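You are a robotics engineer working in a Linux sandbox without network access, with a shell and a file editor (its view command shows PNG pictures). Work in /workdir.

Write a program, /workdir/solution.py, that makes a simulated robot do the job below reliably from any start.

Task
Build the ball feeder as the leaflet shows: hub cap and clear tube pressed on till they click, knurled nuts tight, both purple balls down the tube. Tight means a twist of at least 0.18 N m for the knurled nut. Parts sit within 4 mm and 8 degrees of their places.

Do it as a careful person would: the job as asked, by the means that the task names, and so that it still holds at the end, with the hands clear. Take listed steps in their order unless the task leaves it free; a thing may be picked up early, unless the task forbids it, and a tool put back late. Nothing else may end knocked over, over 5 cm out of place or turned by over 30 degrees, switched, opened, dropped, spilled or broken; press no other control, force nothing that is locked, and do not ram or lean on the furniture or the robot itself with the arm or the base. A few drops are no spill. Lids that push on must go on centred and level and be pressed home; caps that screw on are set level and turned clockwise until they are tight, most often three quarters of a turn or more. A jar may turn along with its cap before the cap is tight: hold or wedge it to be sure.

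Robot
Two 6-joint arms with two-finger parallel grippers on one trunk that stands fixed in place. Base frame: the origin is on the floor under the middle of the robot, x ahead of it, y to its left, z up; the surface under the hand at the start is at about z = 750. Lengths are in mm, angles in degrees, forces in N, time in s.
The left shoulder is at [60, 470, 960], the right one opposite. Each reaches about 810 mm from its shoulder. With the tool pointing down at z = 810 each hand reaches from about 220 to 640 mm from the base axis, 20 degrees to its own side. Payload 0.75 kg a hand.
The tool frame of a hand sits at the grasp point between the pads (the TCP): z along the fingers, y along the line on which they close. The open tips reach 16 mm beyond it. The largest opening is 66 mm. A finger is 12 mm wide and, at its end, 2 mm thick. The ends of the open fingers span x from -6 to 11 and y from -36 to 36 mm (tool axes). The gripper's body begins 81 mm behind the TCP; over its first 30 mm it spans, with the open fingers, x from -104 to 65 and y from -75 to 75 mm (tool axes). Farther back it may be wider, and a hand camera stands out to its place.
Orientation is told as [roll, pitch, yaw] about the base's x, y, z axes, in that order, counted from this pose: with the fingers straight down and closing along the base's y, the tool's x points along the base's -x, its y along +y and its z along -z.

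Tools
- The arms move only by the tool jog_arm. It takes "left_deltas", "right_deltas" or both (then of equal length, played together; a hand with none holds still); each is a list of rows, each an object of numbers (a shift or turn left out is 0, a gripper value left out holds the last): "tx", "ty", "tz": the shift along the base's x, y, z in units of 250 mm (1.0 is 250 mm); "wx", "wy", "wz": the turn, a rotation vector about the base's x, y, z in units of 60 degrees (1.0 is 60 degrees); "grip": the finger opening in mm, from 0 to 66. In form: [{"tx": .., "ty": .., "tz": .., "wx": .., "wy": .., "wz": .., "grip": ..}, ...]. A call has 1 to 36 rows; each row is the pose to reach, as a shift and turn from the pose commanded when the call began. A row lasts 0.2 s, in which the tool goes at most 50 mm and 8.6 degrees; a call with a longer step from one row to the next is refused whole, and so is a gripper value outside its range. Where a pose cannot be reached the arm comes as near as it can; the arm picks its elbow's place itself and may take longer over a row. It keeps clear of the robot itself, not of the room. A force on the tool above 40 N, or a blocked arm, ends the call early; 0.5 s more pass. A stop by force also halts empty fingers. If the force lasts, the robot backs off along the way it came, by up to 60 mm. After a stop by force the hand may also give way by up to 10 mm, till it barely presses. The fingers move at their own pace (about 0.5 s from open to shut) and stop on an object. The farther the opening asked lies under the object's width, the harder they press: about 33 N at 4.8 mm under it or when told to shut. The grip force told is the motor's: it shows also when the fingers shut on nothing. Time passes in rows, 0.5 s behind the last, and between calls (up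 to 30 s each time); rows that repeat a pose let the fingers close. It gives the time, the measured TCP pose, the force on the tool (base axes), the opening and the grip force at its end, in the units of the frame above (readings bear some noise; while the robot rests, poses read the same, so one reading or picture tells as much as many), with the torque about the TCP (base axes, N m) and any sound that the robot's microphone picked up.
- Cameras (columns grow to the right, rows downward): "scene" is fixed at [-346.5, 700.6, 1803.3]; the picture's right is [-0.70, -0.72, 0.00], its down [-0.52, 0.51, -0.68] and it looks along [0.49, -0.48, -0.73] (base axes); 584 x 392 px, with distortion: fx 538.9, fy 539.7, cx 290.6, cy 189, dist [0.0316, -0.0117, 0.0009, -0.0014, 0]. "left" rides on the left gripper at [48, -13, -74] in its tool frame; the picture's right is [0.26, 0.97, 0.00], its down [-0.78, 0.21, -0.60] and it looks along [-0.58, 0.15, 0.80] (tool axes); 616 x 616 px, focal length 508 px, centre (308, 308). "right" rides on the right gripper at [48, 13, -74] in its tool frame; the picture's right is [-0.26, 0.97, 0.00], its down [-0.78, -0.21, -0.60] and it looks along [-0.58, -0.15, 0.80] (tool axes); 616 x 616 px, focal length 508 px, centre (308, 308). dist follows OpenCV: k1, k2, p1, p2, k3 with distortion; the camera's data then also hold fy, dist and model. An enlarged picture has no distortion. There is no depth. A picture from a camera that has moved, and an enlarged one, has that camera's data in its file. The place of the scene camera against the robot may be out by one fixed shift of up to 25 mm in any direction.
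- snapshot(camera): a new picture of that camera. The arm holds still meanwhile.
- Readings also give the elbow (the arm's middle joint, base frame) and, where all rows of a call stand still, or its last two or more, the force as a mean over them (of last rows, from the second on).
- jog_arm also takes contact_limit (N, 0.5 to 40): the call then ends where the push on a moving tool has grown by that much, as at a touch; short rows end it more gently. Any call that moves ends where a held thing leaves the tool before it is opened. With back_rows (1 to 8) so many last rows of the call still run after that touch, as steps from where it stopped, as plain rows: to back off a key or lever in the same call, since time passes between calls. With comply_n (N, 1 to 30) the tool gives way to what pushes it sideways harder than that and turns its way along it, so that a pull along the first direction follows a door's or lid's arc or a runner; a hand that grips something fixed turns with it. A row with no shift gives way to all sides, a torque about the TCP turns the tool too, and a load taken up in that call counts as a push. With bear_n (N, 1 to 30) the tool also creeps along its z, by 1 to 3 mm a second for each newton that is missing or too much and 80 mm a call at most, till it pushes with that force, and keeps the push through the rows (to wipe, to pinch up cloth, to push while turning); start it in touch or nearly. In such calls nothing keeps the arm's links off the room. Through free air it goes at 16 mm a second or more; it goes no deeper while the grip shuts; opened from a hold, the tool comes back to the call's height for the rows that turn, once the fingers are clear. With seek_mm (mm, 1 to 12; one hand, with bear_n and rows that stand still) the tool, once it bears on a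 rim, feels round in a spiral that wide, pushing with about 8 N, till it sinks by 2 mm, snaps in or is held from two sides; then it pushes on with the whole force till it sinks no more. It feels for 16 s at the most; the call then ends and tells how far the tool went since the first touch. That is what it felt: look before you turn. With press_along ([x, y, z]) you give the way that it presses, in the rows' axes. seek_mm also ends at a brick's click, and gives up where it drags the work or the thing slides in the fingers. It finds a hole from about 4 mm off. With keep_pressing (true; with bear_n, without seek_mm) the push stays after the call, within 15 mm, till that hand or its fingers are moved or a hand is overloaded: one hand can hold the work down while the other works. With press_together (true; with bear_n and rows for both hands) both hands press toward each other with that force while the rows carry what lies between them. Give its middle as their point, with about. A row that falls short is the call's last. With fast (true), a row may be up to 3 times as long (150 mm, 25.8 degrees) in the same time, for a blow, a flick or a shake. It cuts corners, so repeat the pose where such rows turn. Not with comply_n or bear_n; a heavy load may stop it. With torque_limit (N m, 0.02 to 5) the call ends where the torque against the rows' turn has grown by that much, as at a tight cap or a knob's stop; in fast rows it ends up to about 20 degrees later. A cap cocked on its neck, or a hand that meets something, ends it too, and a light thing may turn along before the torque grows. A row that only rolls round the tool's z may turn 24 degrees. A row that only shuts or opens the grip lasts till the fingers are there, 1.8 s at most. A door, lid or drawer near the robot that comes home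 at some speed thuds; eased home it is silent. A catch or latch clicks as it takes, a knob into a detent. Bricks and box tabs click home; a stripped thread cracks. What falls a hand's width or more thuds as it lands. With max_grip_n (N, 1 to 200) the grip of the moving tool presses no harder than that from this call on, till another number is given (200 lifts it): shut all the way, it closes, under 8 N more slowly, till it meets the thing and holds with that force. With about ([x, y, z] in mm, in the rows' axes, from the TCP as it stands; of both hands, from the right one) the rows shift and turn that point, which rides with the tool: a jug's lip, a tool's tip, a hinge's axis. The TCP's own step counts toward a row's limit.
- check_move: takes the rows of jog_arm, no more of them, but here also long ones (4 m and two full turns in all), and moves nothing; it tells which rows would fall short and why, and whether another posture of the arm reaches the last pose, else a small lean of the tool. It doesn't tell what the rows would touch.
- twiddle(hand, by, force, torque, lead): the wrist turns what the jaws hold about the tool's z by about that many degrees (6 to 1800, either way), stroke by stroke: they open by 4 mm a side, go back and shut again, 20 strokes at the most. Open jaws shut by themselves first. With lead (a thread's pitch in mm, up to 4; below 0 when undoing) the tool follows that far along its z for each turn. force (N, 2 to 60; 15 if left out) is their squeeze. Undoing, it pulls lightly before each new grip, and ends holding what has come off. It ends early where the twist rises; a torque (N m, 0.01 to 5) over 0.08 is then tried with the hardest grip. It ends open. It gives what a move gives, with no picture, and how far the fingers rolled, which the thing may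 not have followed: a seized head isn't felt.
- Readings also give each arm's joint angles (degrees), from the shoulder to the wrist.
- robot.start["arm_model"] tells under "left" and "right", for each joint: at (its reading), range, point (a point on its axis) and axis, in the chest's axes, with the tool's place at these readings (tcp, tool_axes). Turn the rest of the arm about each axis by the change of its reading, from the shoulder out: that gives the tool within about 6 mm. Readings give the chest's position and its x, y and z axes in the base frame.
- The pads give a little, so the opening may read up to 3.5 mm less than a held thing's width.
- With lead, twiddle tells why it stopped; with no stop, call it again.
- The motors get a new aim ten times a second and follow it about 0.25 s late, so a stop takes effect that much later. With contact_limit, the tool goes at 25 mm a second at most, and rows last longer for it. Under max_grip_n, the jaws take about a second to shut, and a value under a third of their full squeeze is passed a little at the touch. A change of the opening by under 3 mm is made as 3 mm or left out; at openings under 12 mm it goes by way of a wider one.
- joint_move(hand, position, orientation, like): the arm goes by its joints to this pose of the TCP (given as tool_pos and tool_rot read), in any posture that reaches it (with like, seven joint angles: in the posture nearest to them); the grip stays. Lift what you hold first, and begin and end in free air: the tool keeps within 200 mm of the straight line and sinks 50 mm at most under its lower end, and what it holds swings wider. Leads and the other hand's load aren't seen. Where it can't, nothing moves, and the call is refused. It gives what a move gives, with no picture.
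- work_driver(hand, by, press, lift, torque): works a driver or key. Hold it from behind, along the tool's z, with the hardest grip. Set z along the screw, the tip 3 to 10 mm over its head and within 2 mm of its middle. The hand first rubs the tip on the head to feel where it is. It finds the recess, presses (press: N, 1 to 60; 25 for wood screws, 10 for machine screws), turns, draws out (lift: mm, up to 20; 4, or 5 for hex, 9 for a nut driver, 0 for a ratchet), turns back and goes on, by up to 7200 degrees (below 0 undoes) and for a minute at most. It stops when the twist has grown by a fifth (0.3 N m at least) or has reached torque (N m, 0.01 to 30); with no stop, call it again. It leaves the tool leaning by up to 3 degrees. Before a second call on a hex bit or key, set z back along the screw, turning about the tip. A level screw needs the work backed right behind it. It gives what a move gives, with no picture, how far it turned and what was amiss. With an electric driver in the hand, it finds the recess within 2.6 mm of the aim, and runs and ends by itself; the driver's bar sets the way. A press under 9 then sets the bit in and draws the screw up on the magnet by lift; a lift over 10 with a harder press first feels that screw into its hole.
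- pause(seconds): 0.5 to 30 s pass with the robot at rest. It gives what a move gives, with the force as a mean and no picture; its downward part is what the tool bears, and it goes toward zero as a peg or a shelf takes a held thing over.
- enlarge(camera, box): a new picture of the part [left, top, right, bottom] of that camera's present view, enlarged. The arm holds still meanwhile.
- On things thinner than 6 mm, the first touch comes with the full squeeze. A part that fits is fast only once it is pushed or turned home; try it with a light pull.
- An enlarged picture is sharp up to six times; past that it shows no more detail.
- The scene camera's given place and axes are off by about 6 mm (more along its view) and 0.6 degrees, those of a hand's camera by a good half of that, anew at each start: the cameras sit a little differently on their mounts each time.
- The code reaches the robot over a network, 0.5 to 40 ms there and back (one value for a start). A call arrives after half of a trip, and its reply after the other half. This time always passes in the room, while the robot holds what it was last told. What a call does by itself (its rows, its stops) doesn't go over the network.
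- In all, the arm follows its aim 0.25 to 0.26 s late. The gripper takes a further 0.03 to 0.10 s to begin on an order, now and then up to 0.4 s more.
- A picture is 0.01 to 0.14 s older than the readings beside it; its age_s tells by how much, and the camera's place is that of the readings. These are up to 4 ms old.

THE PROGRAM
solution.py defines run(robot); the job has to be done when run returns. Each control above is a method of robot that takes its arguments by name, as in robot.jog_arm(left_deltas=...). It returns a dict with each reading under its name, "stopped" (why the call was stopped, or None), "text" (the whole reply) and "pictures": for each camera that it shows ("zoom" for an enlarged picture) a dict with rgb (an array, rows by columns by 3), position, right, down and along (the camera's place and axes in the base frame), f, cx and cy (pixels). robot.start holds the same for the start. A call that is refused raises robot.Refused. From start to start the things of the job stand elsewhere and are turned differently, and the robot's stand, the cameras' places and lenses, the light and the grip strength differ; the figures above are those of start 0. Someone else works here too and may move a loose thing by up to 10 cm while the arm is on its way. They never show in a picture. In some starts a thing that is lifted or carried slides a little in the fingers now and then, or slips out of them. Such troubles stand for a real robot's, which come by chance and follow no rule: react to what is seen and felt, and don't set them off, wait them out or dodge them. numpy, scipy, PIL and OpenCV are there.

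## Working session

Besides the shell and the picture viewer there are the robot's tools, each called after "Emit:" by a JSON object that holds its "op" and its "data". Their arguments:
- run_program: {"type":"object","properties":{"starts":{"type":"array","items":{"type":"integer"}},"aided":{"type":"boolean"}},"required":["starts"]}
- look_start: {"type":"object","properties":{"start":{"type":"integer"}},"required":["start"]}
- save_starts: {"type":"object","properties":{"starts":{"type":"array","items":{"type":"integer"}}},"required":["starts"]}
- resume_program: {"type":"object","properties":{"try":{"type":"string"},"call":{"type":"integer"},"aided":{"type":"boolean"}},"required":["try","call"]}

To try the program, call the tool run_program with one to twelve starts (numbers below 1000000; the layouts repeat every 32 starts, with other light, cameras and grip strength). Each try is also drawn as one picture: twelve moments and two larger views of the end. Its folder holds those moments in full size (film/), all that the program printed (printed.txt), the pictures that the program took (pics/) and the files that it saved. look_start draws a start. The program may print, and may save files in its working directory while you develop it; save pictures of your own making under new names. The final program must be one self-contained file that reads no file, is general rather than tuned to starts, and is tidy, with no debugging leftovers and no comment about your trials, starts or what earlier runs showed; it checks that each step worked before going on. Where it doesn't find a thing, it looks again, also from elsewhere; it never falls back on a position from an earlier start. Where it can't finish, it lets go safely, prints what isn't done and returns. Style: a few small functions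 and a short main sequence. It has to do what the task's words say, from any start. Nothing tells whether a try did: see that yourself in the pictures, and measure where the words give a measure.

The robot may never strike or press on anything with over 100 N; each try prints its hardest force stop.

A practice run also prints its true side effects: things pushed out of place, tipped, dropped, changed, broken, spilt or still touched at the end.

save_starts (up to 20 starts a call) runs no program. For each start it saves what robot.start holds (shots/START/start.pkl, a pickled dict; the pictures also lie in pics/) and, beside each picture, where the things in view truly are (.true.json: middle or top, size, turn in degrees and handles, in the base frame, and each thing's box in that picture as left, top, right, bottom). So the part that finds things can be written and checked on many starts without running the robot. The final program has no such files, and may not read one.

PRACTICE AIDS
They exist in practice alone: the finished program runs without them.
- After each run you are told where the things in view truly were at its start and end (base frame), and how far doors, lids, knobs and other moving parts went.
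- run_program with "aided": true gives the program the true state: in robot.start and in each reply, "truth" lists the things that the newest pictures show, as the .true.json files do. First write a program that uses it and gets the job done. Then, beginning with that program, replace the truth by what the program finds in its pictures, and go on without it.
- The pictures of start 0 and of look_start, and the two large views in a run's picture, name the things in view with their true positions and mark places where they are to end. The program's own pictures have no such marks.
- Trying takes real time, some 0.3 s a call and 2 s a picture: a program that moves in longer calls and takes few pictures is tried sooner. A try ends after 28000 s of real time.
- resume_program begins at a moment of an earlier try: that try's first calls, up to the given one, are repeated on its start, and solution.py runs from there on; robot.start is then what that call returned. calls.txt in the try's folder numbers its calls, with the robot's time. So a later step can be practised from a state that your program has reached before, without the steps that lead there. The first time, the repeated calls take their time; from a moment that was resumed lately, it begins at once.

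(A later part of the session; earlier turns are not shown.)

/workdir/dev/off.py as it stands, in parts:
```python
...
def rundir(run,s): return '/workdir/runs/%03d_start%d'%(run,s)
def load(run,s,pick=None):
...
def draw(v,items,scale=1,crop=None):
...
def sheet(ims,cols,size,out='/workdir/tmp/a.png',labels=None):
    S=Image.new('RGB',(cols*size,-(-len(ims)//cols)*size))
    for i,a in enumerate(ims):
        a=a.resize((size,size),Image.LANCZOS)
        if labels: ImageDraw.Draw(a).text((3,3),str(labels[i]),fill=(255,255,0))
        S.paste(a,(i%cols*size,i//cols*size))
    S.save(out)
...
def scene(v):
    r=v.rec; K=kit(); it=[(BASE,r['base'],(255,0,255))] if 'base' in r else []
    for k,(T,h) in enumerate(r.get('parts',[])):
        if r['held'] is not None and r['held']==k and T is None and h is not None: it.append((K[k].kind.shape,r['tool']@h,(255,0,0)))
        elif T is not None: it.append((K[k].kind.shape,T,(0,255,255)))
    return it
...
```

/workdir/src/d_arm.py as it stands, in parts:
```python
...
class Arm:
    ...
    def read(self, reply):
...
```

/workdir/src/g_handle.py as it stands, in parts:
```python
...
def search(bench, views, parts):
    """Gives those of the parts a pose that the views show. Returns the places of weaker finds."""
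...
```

Emit:
{"op": "run_program", "data": {"starts": [1,2,6,10,12,14], "aided": true}}

```text
start 1: the program ran to its end; ended at 1495 s after 937 calls; force stops 0; side effects: none; picture: runs/018_start1/film.png
truly, at the start (base frame, mm): servo middle [330.0, -59.0, 795.0], turned -156.0 degrees; ball chute middle [396.0, 142.0, 771.0], turned -2.0 degrees; shelf plate middle [475.0, -310.0, 767.0], turned -90.0 degrees; pocket wheel middle [439.0, 265.0, 770.0], turned -115.0 degrees; tube bridge middle [402.0, -310.0, 774.0], turned -90.0 degrees; purple ball middle [322.0, 200.0, 774.0], turned 165.0 degrees; purple ball middle [439.0, 133.0, 766.0], turned -112.0 degrees; knurled nut middle [270.0, -154.0, 764.0], turned -154.0 degrees; knurled nut middle [308.0, -205.0, 764.0], turned -169.0 degrees; hub cap middle [324.0, -13.0, 764.0], turned -156.0 degrees; clear tube middle [274.0, -287.0, 770.0], turned 67.0 degrees; green work board middle [390.0, -90.0, 757.0], turned -90.0 degrees; feeder base middle [440.0, -90.0, 807.0], turned -90.0 degrees; ball feeder leaflet middle [622.0, -120.0, 883.0], turned -90.0 degrees; craft stick middle [545.0, -500.0, 751.0], turned -78.0 degrees; green ball middle [589.0, -587.0, 769.0], turned 90.0 degrees
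truly, at the end (base frame, mm): servo middle [438.0, -82.0, 813.0], turned -92.0 degrees; ball chute middle [415.0, -128.0, 789.0], turned -92.0 degrees; shelf plate middle [470.0, -93.0, 810.0], turned -92.0 degrees; pocket wheel middle [438.0, -92.0, 829.0], turned 89.0 degrees; tube bridge middle [471.0, -93.0, 830.0], turned -92.0 degrees; purple ball middle [470.0, -93.0, 841.0], turned 146.0 degrees; knurled nut middle [472.0, -31.0, 848.0], turned 114.0 degrees; knurled nut middle [468.0, -155.0, 848.0], turned 28.0 degrees; hub cap middle [438.0, -92.0, 851.0], turned -169.0 degrees; clear tube middle [471.0, -93.0, 867.0], turned 133.0 degrees; pencil middle [530.0, 540.0, 754.0], turned -70.0 degrees; craft stick middle [545.0, -500.0, 751.0], turned -78.0 degrees; green ball middle [589.0, -587.0, 769.0], turned 90.0 degrees; cardboard sheet middle [370.0, 632.0, 751.0], turned -82.0 degrees; yellow ball middle [582.0, -606.0, 769.0], turned -90.0 degrees; blue ball middle [608.0, -595.0, 769.0], turned 90.0 degrees
truly, parts that move: carrying handle turns from 0 (shut) to 90 (open) degrees: 0 at the start, 0 to 0 on the way, 0 at the end; fn key slides from 0 (shut) to 2 (open) mm: -0 at the start, -0 to -0 on the way, -0 at the end; alt key slides from 0 (shut) to 2 (open) mm: -0 at the start, -0 to -0 on the way, -0 at the end; left shift key slides from 0 (shut) to 2 (open) mm: -0 at the start, -0 to -0 on the way, -0 at the end; Z key slides from 0 (shut) to 2 (open) mm: -0 at the start, -0 to -0 on the way, -0 at the end; X key slides from 0 (shut) to 2 (open) mm: -0 at the start, -0 to -0 on the way, -0 at the end; space key slides from 0 (shut) to 2 (open) mm: -0 at the start, -0 to -0 on the way, -0 at the end; S key slides from 0 (shut) to 2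 (open) mm: -0 at the start, -0 to -0 on the way, -0 at the end
chute: the chute does not go in
cap: the grip missed the cap
The ball feeder is built.

start 2: the program ran to its end; ended at 473 s after 325 calls; force stops 0; side effects: none; picture: runs/018_start2/film.png
truly, at the start (base frame, mm): servo middle [424.0, 223.0, 795.0], turned 153.0 degrees; ball chute middle [321.0, 216.0, 771.0], turned 81.0 degrees; shelf plate middle [475.0, -160.0, 767.0], turned -90.0 degrees; pocket wheel middle [431.0, 377.0, 772.0], turned 58.0 degrees; tube bridge middle [359.0, -279.0, 771.0], turned -81.0 degrees; purple ball middle [344.0, 2.0, 766.0], turned -166.0 degrees; knurled nut middle [320.0, 101.0, 764.0], turned 124.0 degrees; knurled nut middle [293.0, -166.0, 764.0], turned 144.0 degrees; hub cap middle [318.0, -108.0, 764.0], turned -128.0 degrees; clear tube middle [408.0, -126.0, 770.0], turned 3.0 degrees; green work board middle [390.0, 60.0, 757.0], turned -90.0 degrees; feeder base middle [440.0, 60.0, 807.0], turned -90.0 degrees; ball feeder leaflet middle [622.0, 30.0, 883.0], turned -90.0 degrees; craft stick middle [545.0, -350.0, 751.0], turned -78.0 degrees; ball dish middle [595.0, -450.0, 768.0], turned -90.0 degrees; blue ball middle [608.0, -445.0, 769.0], turned 90.0 degrees
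truly, at the end (base frame, mm): servo middle [440.0, 70.0, 813.0], turned -90.0 degrees; ball chute middle [417.0, 23.0, 789.0], turned -90.0 degrees; shelf plate middle [472.0, 59.0, 810.0], turned -91.0 degrees; pocket wheel middle [458.0, 340.0, 772.0], turned 180.0 degrees; tube bridge middle [360.0, -279.0, 771.0], turned -81.0 degrees; purple ball middle [285.0, 329.0, 766.0], turned -26.0 degrees; purple ball middle [344.0, 2.0, 766.0], turned -166.0 degrees; knurled nut middle [320.0, 101.0, 764.0], turned 124.0 degrees; knurled nut middle [293.0, -166.0, 764.0], turned 144.0 degrees; hub cap middle [318.0, -108.0, 764.0], turned -128.0 degrees; clear tube middle [411.0, -126.0, 770.0], turned 3.0 degrees; space key middle [675.0, 455.0, 854.0], slid to -0.0 (shut 0.0, open 2.0); yellow ball middle [582.0, -455.0, 769.0], turned -90.0 degrees; green ball middle [590.0, -437.0, 769.0], turned 90.0 degrees; craft stick middle [545.0, -350.0, 751.0], turned -78.0 degrees; red ball middle [600.0, -463.0, 769.0], turned 90.0 degrees
truly, parts that move: ctrl key slides from 0 (shut) to 2 (open) mm: -0 at the start, -0 to -0 on the way, -0 at the end; fn key slides from 0 (shut) to 2 (open) mm: -0 at the start, -0 to -0 on the way, -0 at the end; alt key slides from 0 (shut) to 2 (open) mm: -0 at the start, -0 to -0 on the way, -0 at the end; left shift key slides from 0 (shut) to 2 (open) mm: -0 at the start, -0 to -0 on the way, -0 at the end; Z key slides from 0 (shut) to 2 (open) mm: -0 at the start, -0 to -0 on the way, -0 at the end; space key slides from 0 (shut) to 2 (open) mm: -0 at the start, -0 to -0 on the way, -0 at the end; carrying handle turns from 0 (shut) to 90 (open) degrees: 0 at the start, 0 to 0 on the way, 0 at the end; right arrow key slides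 from 0 (shut) to 2 (open) mm: -0 at the start, -0 to -0 on the way, -0 at the end
wheel: the feeder's base was not found
wheel: the feeder's base was not found
wheel: the feeder's base was not found
wheel: the feeder's base was not found
wheel: the feeder's base was not found
wheel: the feeder's base was not found
wheel: the feeder's base was not found
Not done: wheel, cap, bridge, nut, nut, tube, ball, ball

start 6: the program ran to its end; ended at 2482 s after 1623 calls; force stops 0; side effects: none; picture: runs/018_start6/film.png
truly, at the start (base frame, mm): servo middle [432.0, 282.0, 795.0], turned 169.0 degrees; ball chute middle [423.0, 45.0, 771.0], turned -20.0 degrees; shelf plate middle [575.0, -260.0, 767.0], turned -90.0 degrees; pocket wheel middle [539.0, 183.0, 772.0], turned -161.0 degrees; tube bridge middle [502.0, -260.0, 774.0], turned -90.0 degrees; purple ball middle [399.0, 114.0, 766.0], turned -98.0 degrees; purple ball middle [551.0, 312.0, 759.0], turned -14.0 degrees; knurled nut middle [503.0, 68.0, 764.0], turned -10.0 degrees; knurled nut middle [366.0, -68.0, 764.0], turned 175.0 degrees; hub cap middle [357.0, 1.0, 760.0], turned 100.0 degrees; clear tube middle [451.0, 111.0, 770.0], turned 35.0 degrees; green work board middle [490.0, -40.0, 757.0], turned -90.0 degrees; feeder base middle [540.0, -40.0, 807.0], turned -90.0 degrees; ball feeder leaflet middle [722.0, -70.0, 883.0], turned -90.0 degrees; craft stick middle [645.0, -450.0, 751.0], turned -78.0 degrees
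truly, at the end (base frame, mm): ball chute middle [520.0, -88.0, 789.0], turned -93.0 degrees; shelf plate middle [575.0, -54.0, 810.0], turned -93.0 degrees; pocket wheel middle [544.0, -52.0, 829.0], turned -93.0 degrees; tube bridge middle [575.0, -54.0, 830.0], turned -93.0 degrees; purple ball middle [401.0, 114.0, 766.0], turned -98.0 degrees; purple ball middle [551.0, 312.0, 759.0], turned -14.0 degrees; knurled nut middle [578.0, 8.0, 848.0], turned -77.0 degrees; knurled nut middle [572.0, -116.0, 848.0], turned 97.0 degrees; hub cap middle [543.0, -53.0, 851.0], turned -54.0 degrees; clear tube middle [575.0, -54.0, 867.0], turned 171.0 degrees; ctrl key middle [715.0, 440.0, 854.0], slid to -0.0 (shut 0.0, open 2.0); fn key middle [727.0, 423.0, 854.0], slid to -0.0 (shut 0.0, open 2.0); alt key middle [739.0, 406.0, 854.0], slid to -0.0 (shut 0.0, open 2.0); left shift key middle [738.0, 446.0, 854.0], slid to -0.0 (shut 0.0, open 2.0); craft stick middle [645.0, -450.0, 751.0], turned -78.0 degrees; Z key middle [754.0, 424.0, 854.0], slid to -0.0 (shut 0.0, open 2.0)
truly, parts that move: carrying handle turns from 0 (shut) to 90 (open) degrees: 0 at the start, 0 to 0 on the way, 0 at the end; space key slides from 0 (shut) to 2 (open) mm: -0 at the start, -0 to -0 on the way, -0 at the end; ctrl key slides from 0 (shut) to 2 (open) mm: -0 at the start, -0 to -0 on the way, -0 at the end; fn key slides from 0 (shut) to 2 (open) mm: -0 at the start, -0 to -0 on the way, -0 at the end; alt key slides from 0 (shut) to 2 (open) mm: -0 at the start, -0 to -0 on the way, -0 at the end; left shift key slides from 0 (shut) to 2 (open) mm: -0 at the start, -0 to -0 on the way, -0 at the end; Z key slides from 0 (shut) to 2 (open) mm: -0 at the start, -0 to -0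 on the way, -0 at the end; left arrow key slides from 0 (shut) to 2 (open) mm: -0 at the start, -0 to -0 on the way, -0 at the end
chute: the chute does not go in
tube: the tube does not sit in its place
tube: the tube was not found
tube: the tube was not found
tube: the tube was not found
tube: the tube was not found
tube: the tube was not found
tube: the tube was not found
Not done: tube, ball, ball

start 10: the program ran to its end; ended at 1727 s after 1042 calls; force stops 0; side effects: none; picture: runs/018_start10/film.png
truly, at the start (base frame, mm): servo middle [572.0, 57.0, 795.0], turned -5.0 degrees; ball chute middle [469.0, 91.0, 771.0], turned -133.0 degrees; shelf plate middle [575.0, -310.0, 767.0], turned -90.0 degrees; pocket wheel middle [566.0, 210.0, 772.0], turned -20.0 degrees; tube bridge middle [477.0, -264.0, 774.0], turned -48.0 degrees; purple ball middle [385.0, 205.0, 766.0], turned -95.0 degrees; purple ball middle [484.0, 157.0, 766.0], turned 162.0 degrees; knurled nut middle [371.0, -362.0, 764.0], turned 160.0 degrees; knurled nut middle [463.0, -422.0, 764.0], turned -4.0 degrees; hub cap middle [398.0, 268.0, 759.0], turned -6.0 degrees; clear tube middle [379.0, -115.0, 770.0], turned 2.0 degrees; green work board middle [490.0, -90.0, 757.0], turned -90.0 degrees; feeder base middle [540.0, -90.0, 807.0], turned -90.0 degrees; craft stick middle [645.0, -500.0, 751.0], turned -78.0 degrees; green ball middle [690.0, -587.0, 769.0], turned 90.0 degrees; ball feeder leaflet middle [722.0, -120.0, 883.0], turned -90.0 degrees
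truly, at the end (base frame, mm): servo middle [527.0, -91.0, 813.0], turned -83.0 degrees; ball chute middle [511.0, -139.0, 789.0], turned -83.0 degrees; shelf plate middle [560.0, -96.0, 810.0], turned -83.0 degrees; pocket wheel middle [528.0, -101.0, 829.0], turned 6.0 degrees; tube bridge middle [559.0, -97.0, 830.0], turned -83.0 degrees; purple ball middle [559.0, -97.0, 841.0], turned 178.0 degrees; knurled nut middle [553.0, -35.0, 848.0], turned -67.0 degrees; knurled nut middle [567.0, -159.0, 848.0], turned -142.0 degrees; hub cap middle [528.0, -101.0, 851.0], turned 134.0 degrees; clear tube middle [559.0, -97.0, 867.0], turned -99.0 degrees; craft stick middle [645.0, -500.0, 751.0], turned -78.0 degrees; cardboard sheet middle [470.0, 632.0, 751.0], turned -82.0 degrees; pencil middle [630.0, 540.0, 754.0], turned -70.0 degrees; green ball middle [690.0, -587.0, 769.0], turned 90.0 degrees; ball dish middle [695.0, -600.0, 768.0], turned -90.0 degrees; blue ball middle [708.0, -595.0, 769.0], turned 90.0 degrees
truly, parts that move: carrying handle turns from 0 (shut) to 90 (open) degrees: 0 at the start, 0 to 0 on the way, 0 at the end; space key slides from 0 (shut) to 2 (open) mm: -0 at the start, -0 to -0 on the way, -0 at the end; ctrl key slides from 0 (shut) to 2 (open) mm: -0 at the start, -0 to -0 on the way, -0 at the end; fn key slides from 0 (shut) to 2 (open) mm: -0 at the start, -0 to -0 on the way, -0 at the end; alt key slides from 0 (shut) to 2 (open) mm: -0 at the start, -0 to -0 on the way, -0 at the end; left shift key slides from 0 (shut) to 2 (open) mm: -0 at the start, -0 to -0 on the way, -0 at the end; Z key slides from 0 (shut) to 2 (open) mm: -0 at the start, -0 to -0 on the way, -0 at the end; X key slides from 0 (shut) to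 2 (open) mm: -0 at the start, -0 to -0 on the way, -0 at the end
The ball feeder is built.

start 12: the program ran to its end; ended at 1144 s after 712 calls; force stops 0; side effects: none; picture: runs/018_start12/film.png
truly, at the start (base frame, mm): servo middle [359.0, 348.0, 760.0], turned -14.0 degrees; ball chute middle [254.0, 126.0, 771.0], turned 179.0 degrees; shelf plate middle [425.0, -260.0, 767.0], turned -90.0 degrees; pocket wheel middle [390.0, 220.0, 772.0], turned -78.0 degrees; tube bridge middle [352.0, -260.0, 774.0], turned -90.0 degrees; purple ball middle [427.0, 311.0, 759.0], turned -32.0 degrees; purple ball middle [421.0, 119.0, 766.0], turned 135.0 degrees; knurled nut middle [222.0, -151.0, 764.0], turned 163.0 degrees; knurled nut middle [221.0, -69.0, 764.0], turned -119.0 degrees; hub cap middle [368.0, 89.0, 764.0], turned 152.0 degrees; clear tube middle [297.0, 28.0, 770.0], turned 24.0 degrees; feeder base middle [390.0, -40.0, 807.0], turned -90.0 degrees; green work board middle [340.0, -40.0, 757.0], turned -90.0 degrees; ball feeder leaflet middle [572.0, -70.0, 883.0], turned -90.0 degrees; left arrow key middle [661.0, 303.0, 854.0], slid to -0.0 (shut 0.0, open 2.0); up arrow key middle [673.0, 286.0, 854.0], slid to -0.0 (shut 0.0, open 2.0)
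truly, at the end (base frame, mm): ball chute middle [388.0, -28.0, 789.0], turned -94.0 degrees; shelf plate middle [444.0, 4.0, 810.0], turned -95.0 degrees; pocket wheel middle [412.0, 7.0, 829.0], turned -6.0 degrees; tube bridge middle [444.0, 4.0, 830.0], turned 85.0 degrees; purple ball middle [427.0, 311.0, 759.0], turned -32.0 degrees; purple ball middle [422.0, 119.0, 766.0], turned 135.0 degrees; knurled nut middle [470.0, -96.0, 762.0], turned -53.0 degrees; knurled nut middle [449.0, 66.0, 848.0], turned -70.0 degrees; hub cap middle [412.0, 6.0, 851.0], turned -41.0 degrees; clear tube middle [300.0, 29.0, 770.0], turned 32.0 degrees; ctrl key middle [565.0, 440.0, 854.0], slid to -0.0 (shut 0.0, open 2.0); fn key middle [577.0, 423.0, 854.0], slid to -0.0 (shut 0.0, open 2.0); alt key middle [589.0, 406.0, 854.0], slid to -0.0 (shut 0.0, open 2.0); left shift key middle [588.0, 446.0, 854.0], slid to -0.0 (shut 0.0, open 2.0); Z key middle [604.0, 424.0, 854.0], slid to -0.0 (shut 0.0, open 2.0); caps key middle [605.0, 462.0, 854.0], slid to -0.0 (shut 0.0, open 2.0)
truly, parts that move: left arrow key slides from 0 (shut) to 2 (open) mm: -0 at the start, -0 to -0 on the way, -0 at the end; up arrow key slides from 0 (shut) to 2 (open) mm: -0 at the start, -0 to -0 on the way, -0 at the end; ctrl key slides from 0 (shut) to 2 (open) mm: -0 at the start, -0 to -0 on the way, -0 at the end; fn key slides from 0 (shut) to 2 (open) mm: -0 at the start, -0 to -0 on the way, -0 at the end; alt key slides from 0 (shut) to 2 (open) mm: -0 at the start, -0 to -0 on the way, -0 at the end; left shift key slides from 0 (shut) to 2 (open) mm: -0 at the start, -0 to -0 on the way, -0 at the end; Z key slides from 0 (shut) to 2 (open) mm: -0 at the start, -0 to -0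 on the way, -0 at the end; caps key slides from 0 (shut) to 2 (open) mm: -0 at the start, -0 to -0 on the way, -0 at the end
nut: the nut does not sit in its place
nut: the nut does not sit in its place
nut: no way to carry the nut
nut: no way to carry the nut
nut: no way to carry the nut
nut: no way to carry the nut
nut: no way to carry the nut
Not done: nut, tube, ball, ball

start 14: the program ran to its end; ended at 510 s after 347 calls; force stops 0; side effects: none; picture: runs/018_start14/film.png
truly, at the start (base frame, mm): servo middle [370.0, 130.0, 795.0], turned 29.0 degrees; ball chute middle [248.0, 115.0, 771.0], turned -22.0 degrees; shelf plate middle [425.0, -210.0, 767.0], turned -90.0 degrees; pocket wheel middle [365.0, 289.0, 772.0], turned 28.0 degrees; tube bridge middle [352.0, -210.0, 774.0], turned -90.0 degrees; purple ball middle [273.0, 12.0, 766.0], turned -46.0 degrees; purple ball middle [241.0, 228.0, 766.0], turned -108.0 degrees; knurled nut middle [252.0, -132.0, 764.0], turned -127.0 degrees; knurled nut middle [237.0, -193.0, 764.0], turned -79.0 degrees; hub cap middle [227.0, 364.0, 759.0], turned 170.0 degrees; clear tube middle [416.0, -317.0, 770.0], turned -9.0 degrees; feeder base middle [390.0, 10.0, 807.0], turned -90.0 degrees; green work board middle [340.0, 10.0, 757.0], turned -90.0 degrees; craft stick middle [495.0, -400.0, 751.0], turned -78.0 degrees; ball feeder leaflet middle [572.0, -20.0, 883.0], turned -90.0 degrees; green ball middle [539.0, -487.0, 769.0], turned 90.0 degrees
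truly, at the end (base frame, mm): servo middle [390.0, 19.0, 813.0], turned -90.0 degrees; ball chute middle [368.0, -27.0, 789.0], turned -90.0 degrees; shelf plate middle [422.0, 10.0, 810.0], turned -90.0 degrees; pocket wheel middle [409.0, 291.0, 772.0], turned 103.0 degrees; tube bridge middle [352.0, -210.0, 774.0], turned -90.0 degrees; purple ball middle [273.0, 12.0, 766.0], turned -46.0 degrees; purple ball middle [241.0, 228.0, 766.0], turned -108.0 degrees; knurled nut middle [252.0, -132.0, 764.0], turned -127.0 degrees; knurled nut middle [237.0, -193.0, 764.0], turned -79.0 degrees; hub cap middle [227.0, 364.0, 759.0], turned 170.0 degrees; clear tube middle [416.0, -317.0, 770.0], turned -9.0 degrees; fn key middle [577.0, 473.0, 854.0], slid to -0.0 (shut 0.0, open 2.0); space key middle [625.0, 404.0, 854.0], slid to -0.0 (shut 0.0, open 2.0); N key middle [652.0, 406.0, 854.0], slid to -0.0 (shut 0.0, open 2.0); G key middle [656.0, 439.0, 854.0], slid to -0.0 (shut 0.0, open 2.0); M key middle [661.0, 392.0, 854.0], slid to -0.0 (shut 0.0, open 2.0)
truly, parts that move: ctrl key slides from 0 (shut) to 2 (open) mm: -0 at the start, -0 to -0 on the way, -0 at the end; fn key slides from 0 (shut) to 2 (open) mm: -0 at the start, -0 to -0 on the way, -0 at the end; alt key slides from 0 (shut) to 2 (open) mm: -0 at the start, -0 to -0 on the way, -0 at the end; left shift key slides from 0 (shut) to 2 (open) mm: -0 at the start, -0 to -0 on the way, -0 at the end; Z key slides from 0 (shut) to 2 (open) mm: -0 at the start, -0 to -0 on the way, -0 at the end; space key slides from 0 (shut) to 2 (open) mm: -0 at the start, -0 to -0 on the way, -0 at the end; carrying handle turns from 0 (shut) to 90 (open) degrees: 0 at the start, 0 to 0 on the way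, 0 at the end; N key slides from 0 (shut) to 2 (open) mm: -0 at the start, -0 to -0 on the way, -0 at the end
wheel: the feeder's base was not found
wheel: the feeder's base was not found
wheel: the feeder's base was not found
wheel: the feeder's base was not found
wheel: the feeder's base was not found
wheel: the feeder's base was not found
wheel: the feeder's base was not found
Not done: wheel, cap, bridge, nut, nut, tube, ball, ball
```

```bash
cd /workdir; for s in 2 14; do echo "--- $s"; awk '/===== wheel/{f=1} f' runs/018_start$s/log.txt | grep -av "look\|line_up\|lower" | head -22 | cut -c1-170; done
```

```text
--- 2
 203  282.7 ===== wheel
 208  293.1 search wheel 0.88 [ -8.9 317.2   0.4] 0 |
 208  293.1 plan wheel cost 0.0 [('left', 0, 'tilts', [0, 0], array([ 1., -0., 56.]))]
 210  299.6    track 0.82 [ 0.06 -0.01 -0.13  0.08 -0.09  0.02]
 212  301.5    track 0.84 [ 0.05 -0.08 -0.02 -0.02 -0.03 -0.  ]
 215  305.6    closed 19.0 26.9 moved [-0.08  0.05  0.1  -0.    0.    0.  ]
 218  315.1    hold 0.76 [ 0.63 -0.07 -0.08  0.03 -0.01  0.27] gap 19.0
 218  315.1    base [0. 0. 0.] at [-0.33  0.2  -0.52] met 0.00
 222  322.5    base [0. 0. 0.] at [-0.33  0.2  -0.52] met 0.00
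 222  322.5    base [0. 0. 0.] at [-0.33  0.2  -0.52] met 0.00
 222  322.5    base [0. 0. 0.] at [-0.33  0.2  -0.52] met 0.00
 222  322.5    base [0. 0. 0.] at [-0.33  0.2  -0.52] met 0.00
 222  322.5    base [0. 0. 0.] at [-0.33  0.2  -0.52] met 0.00
 228  330.6    base [0. 0. 0.] at [-0.33  0.2  -0.52] met 0.00
 228  330.6    base [0. 0. 0.] at [-0.33  0.2  -0.52] met 0.00
 228  330.6    base [0. 0. 0.] at [-0.33  0.2  -0.52] met 0.00
 228  330.6    base [0. 0. 0.] at [-0.33  0.2  -0.52] met 0.00
 228  330.6    base [0. 0. 0.] at [-0.33  0.2  -0.52] met 0.00
 228  330.6 TROUBLE the feeder's base was not found
 236  342.5    base [0. 0. 0.] at [-0.33  0.2  -0.52] met 0.00
 236  342.5    base [0. 0. 0.] at [-0.33  0.2  -0.52] met 0.00
 236  342.5    base [0. 0. 0.] at [-0.33  0.2  -0.52] met 0.00
--- 14
 224  331.6 ===== wheel
 229  341.1 search wheel 0.90 [-25.  279.4   0.6] 0 |
 229  341.1 plan wheel cost 0.0 [('left', 8, 'tilts', [5, 5], array([ 1., -0., 57.]))]
 231  344.7    track 0.83 [ 0.09 -0.05 -0.11  0.05  0.11 -0.32]
 233  346.6    track 0.89 [ 0.01 -0.17 -0.03 -0.05  0.06 -0.02]
 237  351.5    closed 18.7 33.4 moved [-0.07 -0.2   0.19  0.1  -0.1  -0.01]
 240  357.1    hold 0.77 [-0.05 -0.18 -0.4   0.1  -0.02 -0.17] gap 18.7
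 240  357.1    base [0. 0. 0.] at [0.14 0.27 0.05] met 0.00
 244  364.3    base [0. 0. 0.] at [0.14 0.27 0.05] met 0.00
 244  364.3    base [0. 0. 0.] at [0.14 0.27 0.05] met 0.00
 244  364.3    base [0. 0. 0.] at [0.14 0.27 0.05] met 0.00
 244  364.3    base [0. 0. 0.] at [0.14 0.27 0.05] met 0.00
 244  364.3    base [0. 0. 0.] at [0.14 0.27 0.05] met 0.00
 250  371.7    base [0. 0. 0.] at [0.14 0.27 0.05] met 0.00
 250  371.7    base [0. 0. 0.] at [0.14 0.27 0.05] met 0.00
 250  371.7    base [0. 0. 0.] at [0.14 0.27 0.05] met 0.00
 250  371.7    base [0. 0. 0.] at [0.14 0.27 0.05] met 0.00
 250  371.7    base [0. 0. 0.] at [0.14 0.27 0.05] met 0.00
 250  371.7 TROUBLE the feeder's base was not found
 258  383.2    base [0. 0. 0.] at [0.14 0.27 0.05] met 0.00
 258  383.2    base [0. 0. 0.] at [0.14 0.27 0.05] met 0.00
 258  383.2    base [0. 0. 0.] at [0.14 0.27 0.05] met 0.00
```

```bash
cd /workdir; export OMP_NUM_THREADS=1; python3 - <<'E'
exec(open('/workdir/dev/off.py').read())
rec,V=load(18,2,lambda k,r:r['n'] in (218,220,222))
sheet([draw(v,scene(v)) for v in V],3,420,labels=[v.rec['n'] for v in V])
E
```

```text
(no output)
```

View /workdir/tmp/a.png

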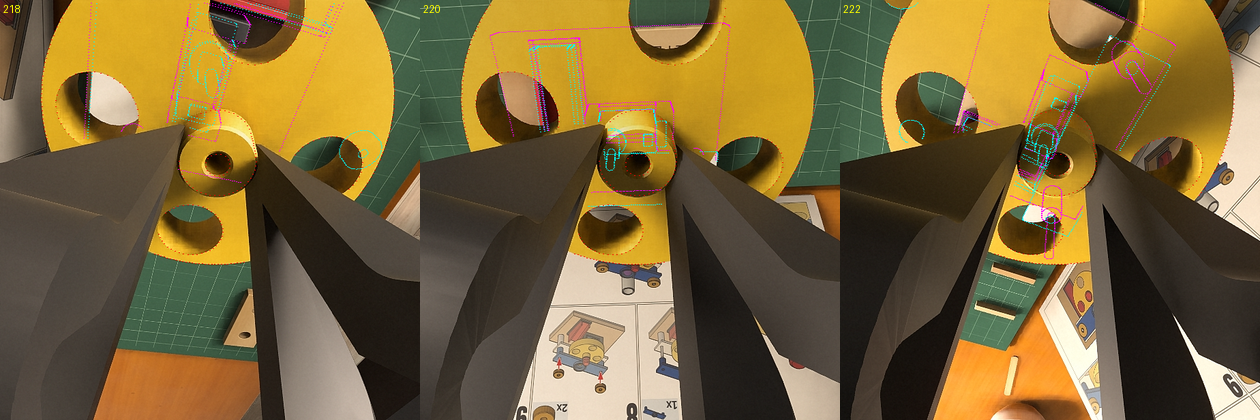

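```bash
cd /workdir; export OMP_NUM_THREADS=1; cat > dev/over.py <<'E'
import sys,re,glob
run=int(sys.argv[1]); S=sys.argv[2:] or sorted((d.split('start')[1] for d in glob.glob('/workdir/runs/%03d_start*'%run)),key=int)
for s in S:
    L=open('/workdir/runs/%03d_start%s/log.txt'%(run,s),errors='replace').read().split('\n'); out=[]; cur=None; print('--- start',s, [l for l in L if 'cpu' in l][-1:])
    for l in L:
        m=re.match(r'\s*(\d+)\s+([\d.]+) (.*)',l)
        if not m: continue
        n,t,x=m.groups(); x=x.strip()
        if x.startswith('====='): cur=['%s@%s'%(x[6:],n)]; out.append(cur)
        if cur is None: continue
        if x.startswith('plan'): cur.append('/'.join('%s%s,%s'%(a[0].upper(),b,c) for a,b,c in re.findall(r"'(left|right)', \d+, 'tilts', \[(\d+), (\d+)\]",x)))
        elif x.startswith('stroke'): cur.append(' '.join(x.split()[2:5]+x.split()[8:10]))
        elif x.startswith('RIM'): cur.append('r')
        elif x.startswith('SLID'): cur.append('SLID')
        elif x.startswith('LOST'): cur.append('LOST')
        elif x.startswith('left'): cur.append('in'+x.split()[1])
        elif x.startswith('review'): cur.append('rv%s/%s'%(x.split()[1][1:],x.split()[3][1:]))
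        elif x.startswith('balls'): cur.append(x)
        elif x.startswith('push'): cur.append('p')
        elif x.startswith('turned'): cur.append('R' if 'RESISTED' in x else '.')
        elif x.startswith('again'): cur.append('a')
        elif x.startswith('TROUBLE') and x[8:48] not in ' '.join(cur): cur.append('!!'+x[8:48])
    print(' | '.join(re.sub(r'(?<=[ .rpRa][.rpRa]) (?=[.rpRa]( |$))','',' '.join(c)) for c in out))
E
python3 dev/over.py 18
```

```text
--- start 1 [' 937 1495.4 cpu 104.67345058']
servo@36 R0,0 in7.6 r in7.9 r in0.3 rv.42/.84 | chute@91 R40,40 rrrrrrrrr !!the chute does not go in | chute@210 R5,5 rrrr in-0.1 rv.89/.87 | shelf@287 R15,15 in32.9 r in0.0 rv.87/.97 | wheel@331 L24,30 in-0.5 rv.79/.84 | cap@364 R0,0 !!the grip missed the cap | cap@386 R2,0 SLID in2.9 pppp rv.90/.93 | bridge@429 R1,0 in0.2 rv.81/.77 | nut@459 R16,15 in-0.4 rv.63/.70 | tighten@544 right tilt 20 sweep 110 a.aa..a..a.a..aa.aa.a.aa.aa.aaa.aa.aaa.aa.aa..aaRaaa..aR rv.66/.88 | nut@700 R2,5 in-0.6 rv.62/.74 | tighten@739 right tilt 0 sweep 270 ....aa.aa.aa.aa.Ra..aR rv.66/.71 | tube@817 R34,55 r in0.3 ppp rv.44/.77 | ball@864 L40,40 in-4.3 | ball@897 L40,40 in0.4 balls [0.96 0.99]
--- start 2 [' 325  472.7 cpu 59.40392843']
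servo@34 L0,0 in0.1 rv.55/.72 | chute@69 L5,5 rrrrrr in0.1 rv.75/.82 | shelf@158 R20,20 in32.9 r in-0.5 rv.87/.99 | wheel@203 L0,0 !!the feeder's base was not found
--- start 6 ['1623 2482.2 cpu 261.60313342300003']
servo@34 L15,15/R30,30 R30,30 in-0.2 rv.55/.80 | chute@82 R10,10 rrrrrrrrr !!the chute does not go in | chute@202 R5,5 r in-0.5 rv.79/.71 | shelf@243 R30,30 in0.6 rv.81/.95 | wheel@277 L40,40 in-0.5 rv.85/.91 | cap@315 R9,25 SLID in0.7 pp rv.89/.92 | bridge@348 R40,40 in0.5 rv.82/.80 | nut@380 L38,35 SLID r in-0.4 rv.75/.75 | tighten@421 left tilt 40 sweep 50 aa..a........aaa......a.a...a.aaa.a.a....a...a...a.a.a..aa.aa.a....aa.Raa.aa.aaR rv.83/.88 | nut@701 R22,25 r in-1.1 rv.69/.69 | tighten@753 right tilt 35 sweep 90 a.aa.a.aaa.aa..aa.aa..aaa.aa.aa.a..a......a.aaa...a..R..R rv.75/.77 | tube@944 L35,55 in3.9 r in-0.2 pppp rv.28/.61 rv.28/.67 !!the tube does not sit in its place | tube@1015 !!the tube was not found | tube@1116 !!the tube was not found | tube@1230 !!the tube was not found | tube@1326 !!the tube was not found | tube@1418 !!the tube was not found | tube@1536 !!the tube was not found
--- start 10 ['1042 1726.8 cpu 122.16206759100001']
servo@36 L30,30/R20,20 R20,20 in6.3 r in-0.8 rv.59/.79 | chute@102 L1,0/R5,5 R4,5 in-0.1 rv.85/.84 | shelf@160 R20,20 in0.7 rv.82/.94 | wheel@196 L50,50 in0.4 rv.81/.80 | cap@233 L26,60 in1.3 rv.80/.81 | bridge@263 R30,30 in-0.0 rv.83/.83 | nut@300 R32,35 in-2.0 rv.71/.67 | tighten@340 right tilt 40 sweep 50 .a.a.a.aa.aaa.aaa..a.a.a.aa.a.a.a.a.aa.aa.a.a.aa.aaa.aa..aa.aa.a.aaa.aa.a.a..a.aa..a.a.a.a.a.a.aaa.aa.Raa.aa.aaR rv.78/.80 | nut@654 R12,15 in-0.3 rv.69/.71 | tighten@688 right tilt 20 sweep 90 a.aaa.a..a...aa.aaa.aaa...a....aa.aa.aa.a.aa.a...Ra.a.aaR rv.69/.77 | tube@865 R31,60 rr in-0.1 pppp rv.57/.93 | ball@937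 L0,0/R20,20 R20,20 in0.8 | ball@980 L0,0/R20,20 R20,20 in-2.9 balls [0.83 0.85]
--- start 12 [' 712 1144.4 cpu 100.969358015']
servo@34 L40,50 in7.5 r in0.0 rv.57/.61 | chute@80 L20,20 r in-0.0 rv.80/.90 | shelf@120 R15,15 in32.8 r in1.0 rv.87/.97 | wheel@166 L15,15 in1.3 rv.86/.82 | cap@195 L13,15 r in1.3 rv.72/.67 | bridge@231 R1,0 in-0.0 rv.85/.83 | nut@264 L5,5 r in-0.5 rv.73/.65 | tighten@306 left tilt 10 sweep 130 .aa.aa.a.aa.aa.aa.aaa.a.aa.aa.aa.a.a.a.aa.aa.Raaa.aRaR rv.78/.81 | nut@452 R6,5 SLID in4.9 r in5.0 r in1.1 rv.60/.56 rv.57/.59 !!the nut does not sit in its place | nut@523 R7,5 SLID in4.8 rrr in2.8 rv.09/.24 rv.12/.26 !!the nut does not sit in its place | nut@607 !!no way to carry the nut | nut@645 !!no way to carry the nut | nut@657 !!no way to carry the nut | nut@669 !!no way to carry the nut | nut@703 !!no way to carry the nut
--- start 14 [' 347  509.9 cpu 63.508162029']
servo@34 L10,10 SLID in-0.2 rv.53/.80 | chute@66 L30,30/L5,5 L4,5 rrrrr in-0.6 rv.82/.93 | shelf@164 R5,5 in32.2 r in32.3 r in-0.8 rv.89/.00 | wheel@224 L5,5 !!the feeder's base was not found SLID
```

```bash
cd /workdir; export OMP_NUM_THREADS=1; for s in 2 14; do echo "--- $s"; awk '/===== chute/{f=1} /===== shelf/{f=0} f' runs/018_start$s/log.txt | awk '/ base .* at /{g=1} g' | grep -av "look" | awk '/line_up/{l=$0;next} {if(l)print l; l=""; print}' | cut -c1-130 | sed 's/^ *[0-9]* *[0-9.]* *//' | head -44; done
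```

```text
--- 2
base [0.11 0.22 0.02] at [0.26 0.17 0.01] met 0.92
hold 0.74 [ 0.39  0.13 -0.11  0.05 -0.87 -0.11] gap 26.0
line_up 0.93 [-0.22  0.9  -1.31] [0.31 0.19 0.03]
lower [-1.41  2.08  8.04] led 0.0 [-1.1  2.  -1.1]
lower [-0.11  0.68  2.72] led 4.7 [-0.7  1.3 11.3]
RIM, drift [-0.02  0.45  0.  ]
hold 0.72 [-0.07  0.13 -0.34  0.05 -0.43 -0.18] gap 26.0
line_up 0.24 [ 0.12 -0.17  0.89] [-0.07 -0.06 -0.2 ]
lower [-0.08 -0.37  6.13] led 0.0 [-1.8  3.8  1.1]
lower [-0.69  0.73  3.01] led 5.0 [-1.7  2.1  6.6]
lower [-0.68  0.63  2.81] led 9.8 [-2.   1.8 10.3]
RIM, drift [-0.39  0.83  0.  ]
hold 0.74 [ 0.08  0.17 -0.11  0.07 -0.83 -0.13] gap 25.8
line_up 0.84 [ 0.04 -0.83  3.48] [-0.1   0.16 -0.22]
lower [ 0.28 -0.21  3.47] led 0.0 [-0.3  0.9  1. ]
lower [ 0.65 -1.12  2.92] led 4.9 [ 3.1 -3.3  9.9]
RIM, drift [0.09 0.02 0.  ]
hold 0.74 [-0.04  0.15 -0.09  0.08 -1.24 -0.13] gap 25.8
line_up 0.26 [0.07 0.25 1.24] [ 0.08 -0.05 -0.  ]
lower [ 1.17 -0.24  5.77] led 0.0 [ 2.  -2.5 -0.3]
lower [0.19 1.46 3.09] led 5.1 [-0.6  1.   6.1]
lower [0.19 1.46 2.99] led 10.1 [-2.5  0.5 10.8]
RIM, drift [-0.59  0.94  0.  ]
hold 0.75 [-0.    0.15 -0.22  0.09 -0.96 -0.12] gap 25.8
line_up 0.58 [0.23 0.5  2.87] [ 0.08 -0.05 -0.3 ]
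lower [-0.57 -0.61  4.14] led 0.0 [ 1.  -1.4  0.7]
lower [-0.88 -0.03  2.92] led 4.9 [ 0.2 -0.5  9.6]
RIM, drift [-0.48  0.34  0.  ]
hold 0.75 [-0.01  0.11 -0.34  0.07 -1.1  -0.23] gap 25.8
line_up 0.38 [ 0.09 -0.35 -1.83] [-0.1  -0.31  0.14]
lower [ 0.64 -1.28  8.92] led 0.0 [-3.4  3.9  0.6]
lower [ 1.95 -1.42  3.21] led 5.2 [-1.4  1.5  8.3]
RIM, drift [0.77 0.14 0.  ]
hold 0.75 [-0.02  0.14 -0.21  0.09 -1.4  -0.14] gap 25.8
line_up 0.58 [ 0.44 -0.35  1.39] [ 0.09 -0.1  -0.1 ]
lower [-0.37  1.26  5.64] led 0.0 [ 1.6 -1.5  1. ]
lower [-0.19  0.36  2.8 ] led 4.8 [-1.6  1.   5.8]
lower [-0.49  0.47  0.1 ] led 6.9 [-3.3  3.2 10.5]
lower [-0.49  0.47  0.1 ] led 6.9 [-3.3  3.2 10.5]
left 0.1 [-3.3  3.2 10.5]
base [-0.42  0.31 -0.32] at [-0.16  0.48 -0.31] met 0.81
review 0.75 met 0.82 [ 0.38 -0.06  1.03  0.59 -1.59  0.4 ]
--- 14
base [ 0.1  -0.17 -0.12] at [ 0.24 -0.05 -0.1 ] met 0.97
hold 0.78 [-0.21  0.03 -0.07  0.19 -0.43  0.25] gap 25.9
line_up 1.43 [-0.29 -1.39  0.32] [-0.14 -0.1  -0.17]
lower [0.65 0.78 6.42] led 0.0 [-4.1  6.7  0.6]
lower [ 2.08 -2.34  2.96] led 5.0 [-0.9  1.4 12.4]
RIM, drift [ 1.33 -1.57  0.  ]
hold 0.80 [-0.22  0.   -0.14  0.17 -0.32  0.2 ] gap 25.9
line_up 0.59 [ 0.37 -0.42 -1.2 ] [0.08 0.13 0.15]
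lower [-1.75  2.07  8.16] led 0.0 [ 2.6 -4.7 -1.2]
lower [-1.27  1.13  3.7 ] led 5.7 [ 0.5 -1.4  9.7]
RIM, drift [ 0.63 -1.03  0.  ]
hold 0.81 [-0.27 -0.02 -0.19  0.22 -0.13  0.21] gap 25.9
line_up 0.59 [ 0.57 -0.02  0.96] [-0.16 -0.08  0.08]
lower [-1.17  1.01  6.06] led 0.0 [-2.7  5.7  0.5]
lower [ 0.63 -1.63  3.47] led 5.5 [-1.   0.1  5.9]
lower [ 1.18 -2.98  3.27] led 10.7 [-0.7  1.2 12.4]
RIM, drift [ 1.49 -3.02  0.  ]
hold 0.80 [-0.18 -0.02 -0.08  0.23 -0.63  0.18] gap 25.9
line_up 0.19 [ 0.09  0.17 -1.58] [0.01 0.23 0.01]
lower [-0.38  2.86  8.51] led 0.0 [ 4.1 -7.7 -2.4]
lower [-0.81  2.94  3.74] led 5.7 [-1.3  3.2  8.6]
RIM, drift [ 0.31 -1.32  0.  ]
hold 0.79 [-0.2  -0.04 -0.11  0.22 -0.57  0.15] gap 25.9
line_up 0.80 [ 0.56 -0.56 -0.17] [-0.06 -0.11  0.08]
lower [-1.78  2.94  7.21] led 0.0 [-0.4 -0.2  0.2]
lower [-0.91  2.04  3.61] led 5.6 [-1.1 -1.1  9.8]
RIM, drift [ 0.39 -0.7   0.  ]
hold 0.79 [-0.23 -0.06 -0.16  0.22 -0.46  0.12] gap 25.9
line_up 2.41 [ 1.64 -1.75  3.22] [-0.46 -0.21 -0.06]
lower [-1.   -0.28  3.57] led 0.0 [-2.5  5.7  0.4]
lower [-1.06  0.7  -0.61] led 1.4 [ 0.9 -1.8  4.6]
lower [-1.06  0.7  -0.61] led 1.4 [ 0.9 -1.8  4.6]
left -0.6 [ 0.9 -1.8  4.6]
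base [0.12 0.07 0.11] at [0.36 0.02 0.  ] met 0.89
review 0.82 met 0.93 [-0.12  0.97 -0.52  1.09  0.03  0.24]
```

```bash
cd /workdir; export OMP_NUM_THREADS=1; python3 - <<'E'
import re,numpy as np,pickle
np.set_printoptions(precision=1,suppress=True,linewidth=200)
for s,side in ((1,'right'),(2,'left'),(6,'right'),(14,'left')):
    L=open('runs/018_start%d/log.txt'%s,errors='replace').read().split('\n'); on=False; prev=''; E=[]; N=[]
    b={1:(440,-90),2:(440,60),6:(540,-40),14:(390,10)}[s]; r=np.array(b)+(-22,-37)-np.array([60,470 if side=='left' else -470]); r=r/np.linalg.norm(r); R=np.array([[r[0],r[1],0],[-r[1],r[0],0],[0,0,1]])
    for l in L:
        if '=====' in l: on='chute' in l
        if not on or 'look' in l: continue
        if 'line_up' in l:
            if 'hold' in prev: E.append(R@np.array(re.search(r'\[(.*?)\]',l).group(1).split(),float)); N.append(0)
            elif N and 'line_up' in prev: N[-1]+=1
        prev=l
    E=np.array(E); print(s,'radial',E[:,0],'\n  tang',E[:,1],'\n  z',E[:,2],N)
E
awk '/===== tighten/{f=1} /===== nut/{f=0} f' runs/018_start12/log.txt | grep -a " nut \|turned\|again\|gripped" | sed 's/^ *[0-9]* *[0-9.]* *//; s/{.*}//' | cut -c1-120 | sed -n '9,36p'
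```

```text
1 radial [ 0.9  0.7  0.3  0.1  0.7  0.6  0.8  0.4 -0.1 -2.4  1.6 -1.7 -0.1  0.9] 
  tang [ 0.5  0.8  0.3  0.7  0.8  1.  -0.6  1.2  0.6 -1.8 -0.8  0.1 -1.5 -0.8] 
  z [-0.8 -2.2 -2.2 -2.1 -2.6 -1.5 -1.2 -2.6 -1.3 -2.8  1.2 -2.4 -0.5 -1.8] [1, 4, 1, 4, 2, 4, 4, 4, 6, 4, 4, 4, 4, 4]
2 radial [ 0.2 -1.6 -1.  -2.7 -0.   0.3 -0. ] 
  tang [-1.6  0.3 -1.3 -0.5 -0.9 -0.1 -1.3] 
  z [-2.3 -4.1 -3.4 -2.9 -1.9 -1.8 -3.8] [4, 4, 4, 4, 4, 0, 3]
6 radial [ 2.7  1.3 -0.3  1.3 -1.3  0.4  1.4 -0.4 -3.3 -0.5  0.7] 
  tang [ 0.8 -0.  -1.1 -0.3 -1.3 -0.2  0.2 -0.3 -1.5  0.8 -1.7] 
  z [-0.6  2.2 -2.   0.  -1.7 -1.1 -0.4 -1.9 -7.2 -4.1 -1.1] [4, 1, 3, 4, 4, 0, 4, 0, 4, 4, 4]
14 radial [ 0.8  0.6  0.7 -0.1 -0.3 -2.8] 
  tang [ 1.1 -0.4  0.1  0.2  0.4  0.5] 
  z [ -4.3  -1.1  -4.   -1.6  -2.3 -12.3] [4, 1, 2, 0, 4, 4]
turned   by -129.3 [ 1.06  0.29 -0.93] [-7.5  7.6 -2.2] [-0.02 -0.21  0.01] about nut 0.02
nut 0.73 [37.33 69.42 88.19] pad off [-5.35  1.65  1.95]
again [-1.   -0.79 -3.7 ]
again [0.48 0.2  1.62]
gripped 25.0 32.2 [-0.5  0.9  2.7] [0.22 0.03 0.03] moved [-0.28  0.04 -0.22]
turned   by -129.5 [ 0.15  0.31 -1.08] [-7.2  9.9 -2.5] [-0.17 -0.24  0.  ] about nut -0.01
nut 0.73 [39.14 70.85 88.16] pad off [-4.3   1.42  3.36]
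again [-1.08 -1.11 -3.01]
gripped 24.6 32.5 [ 1.1 -2.3  4.3] [0.1  0.1  0.02] moved [ 0.02  0.55 -0.06]
turned   by -129.3 [-2.16  1.11 -0.79] [-9.   9.7 -1.5] [-0.03 -0.11  0.05] about nut 0.04
nut 0.71 [38.39 72.56 87.9 ] pad off [-0.4   2.    0.78]
again [-1.72 -1.12 -3.2 ]
again [-0.55 -1.21 -0.84]
gripped 24.2 31.9 [-2.9  1.8  2.5] [0.13 0.14 0.  ] moved [0.   1.08 0.02]
turned   by -129.1 [ 2.83  1.87 -0.69] [-7.3  9.4 -3.1] [-0.12 -0.26  0.06] about nut 0.05
nut 0.63 [44.22 76.69 85.49] pad off [-5.65  3.6   7.32]
again [-2.79 -1.1  -4.48]
again [ 1.13 -0.32  0.46]
gripped 24.6 31.9 [-1.7  3.1 -0.4] [-0.09 -0.24  0.01] moved [-0.05  0.66  0.19]
turned   by -129.4 [-0.72 -0.48 -0.45] [-8.1  9.4 -2.6] [-0.07 -0.31  0.04] about nut 0.02
nut 0.68 [48.71 80.61 84.77] pad off [-6.14  2.9   3.87]
again [-0.99 -1.44 -3.22]
again [-0.73  0.61  1.27]
gripped 25.0 31.8 [0.3 0.8 5.5] [-0.01  0.17  0.03] moved [ 0.22 -0.51 -0.09]
turned   by -129.5 [-0.59 -1.1  -0.49] [-8.3  8.6 -0.3] [-0.2  -0.42  0.03] about nut 0.03
nut 0.75 [50.57 83.14 86.32] pad off [-4.75  2.58 -0.54]
again [-2.14 -2.34 -4.28]
again [0.63 1.78 2.11]
```

```bash
cd /workdir; export OMP_NUM_THREADS=1; python3 - <<'E'
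exec(open('/workdir/dev/off.py').read())
rec=pickle.load(open(rundir(18,12)+'/rec.pkl','rb'))
for n,name,kw,r in rec['calls']:
    if 330<=n<=362:
        t=[(t['name'][:4],t['centre'],t['yaw']) for t in r.get('truth',[]) if ('nut' in t['name'] and t['centre'][2]>830) or 'bridge' in t['name']]
        rows=kw.get('left_deltas',[]); print(n,name[:4],len(rows),{k:v for k,v in kw.items() if 'del' not in k and k!='camera'},rows and rows[0].get('grip'),'t%.1f'%r['time_s'],np.array(r['left_tool_pos']),np.array(r['left_joint angles'] if 'left_joint angles' in r else r.get('left_joint_angles')).round(),t if name=='snapshot' or n in(333,334,335) else '')
E
```

```text
330 jog_ 11 {} None t507.3 [431.1  38.9 863.5] [52. 49.  0. 52. -7. 78. 60.] 
331 jog_ 1 {} 0.0 t508.3 [431.3  38.4 863.4] [52. 49.  0. 52. -7. 77. 60.] 
332 jog_ 19 {'torque_limit': 0.3} None t512.6 [428.8  36.2 866.1] [ 45.  54.   0.  41.  13.  87. -78.] 
333 jog_ 1 {} 46.0 t513.6 [430.   33.5 869.8] [ 45.  54.   0.  40.  13.  88. -78.] [('tube', [427.0, -29.0, 830.0], 90.0), ('knur', [427.0, 32.0, 852.0], 173.0)]
334 jog_ 8 {'fast': True} None t515.7 [430.7  37.1 867. ] [52. 52.  0. 45. -8. 84. 59.] [('tube', [427.0, -29.0, 830.0], 90.0), ('knur', [427.0, 32.0, 852.0], 173.0)]Traceback (most recent call last):
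  File "<stdin>", line 6, in <module>
KeyError: 'time_s'
```

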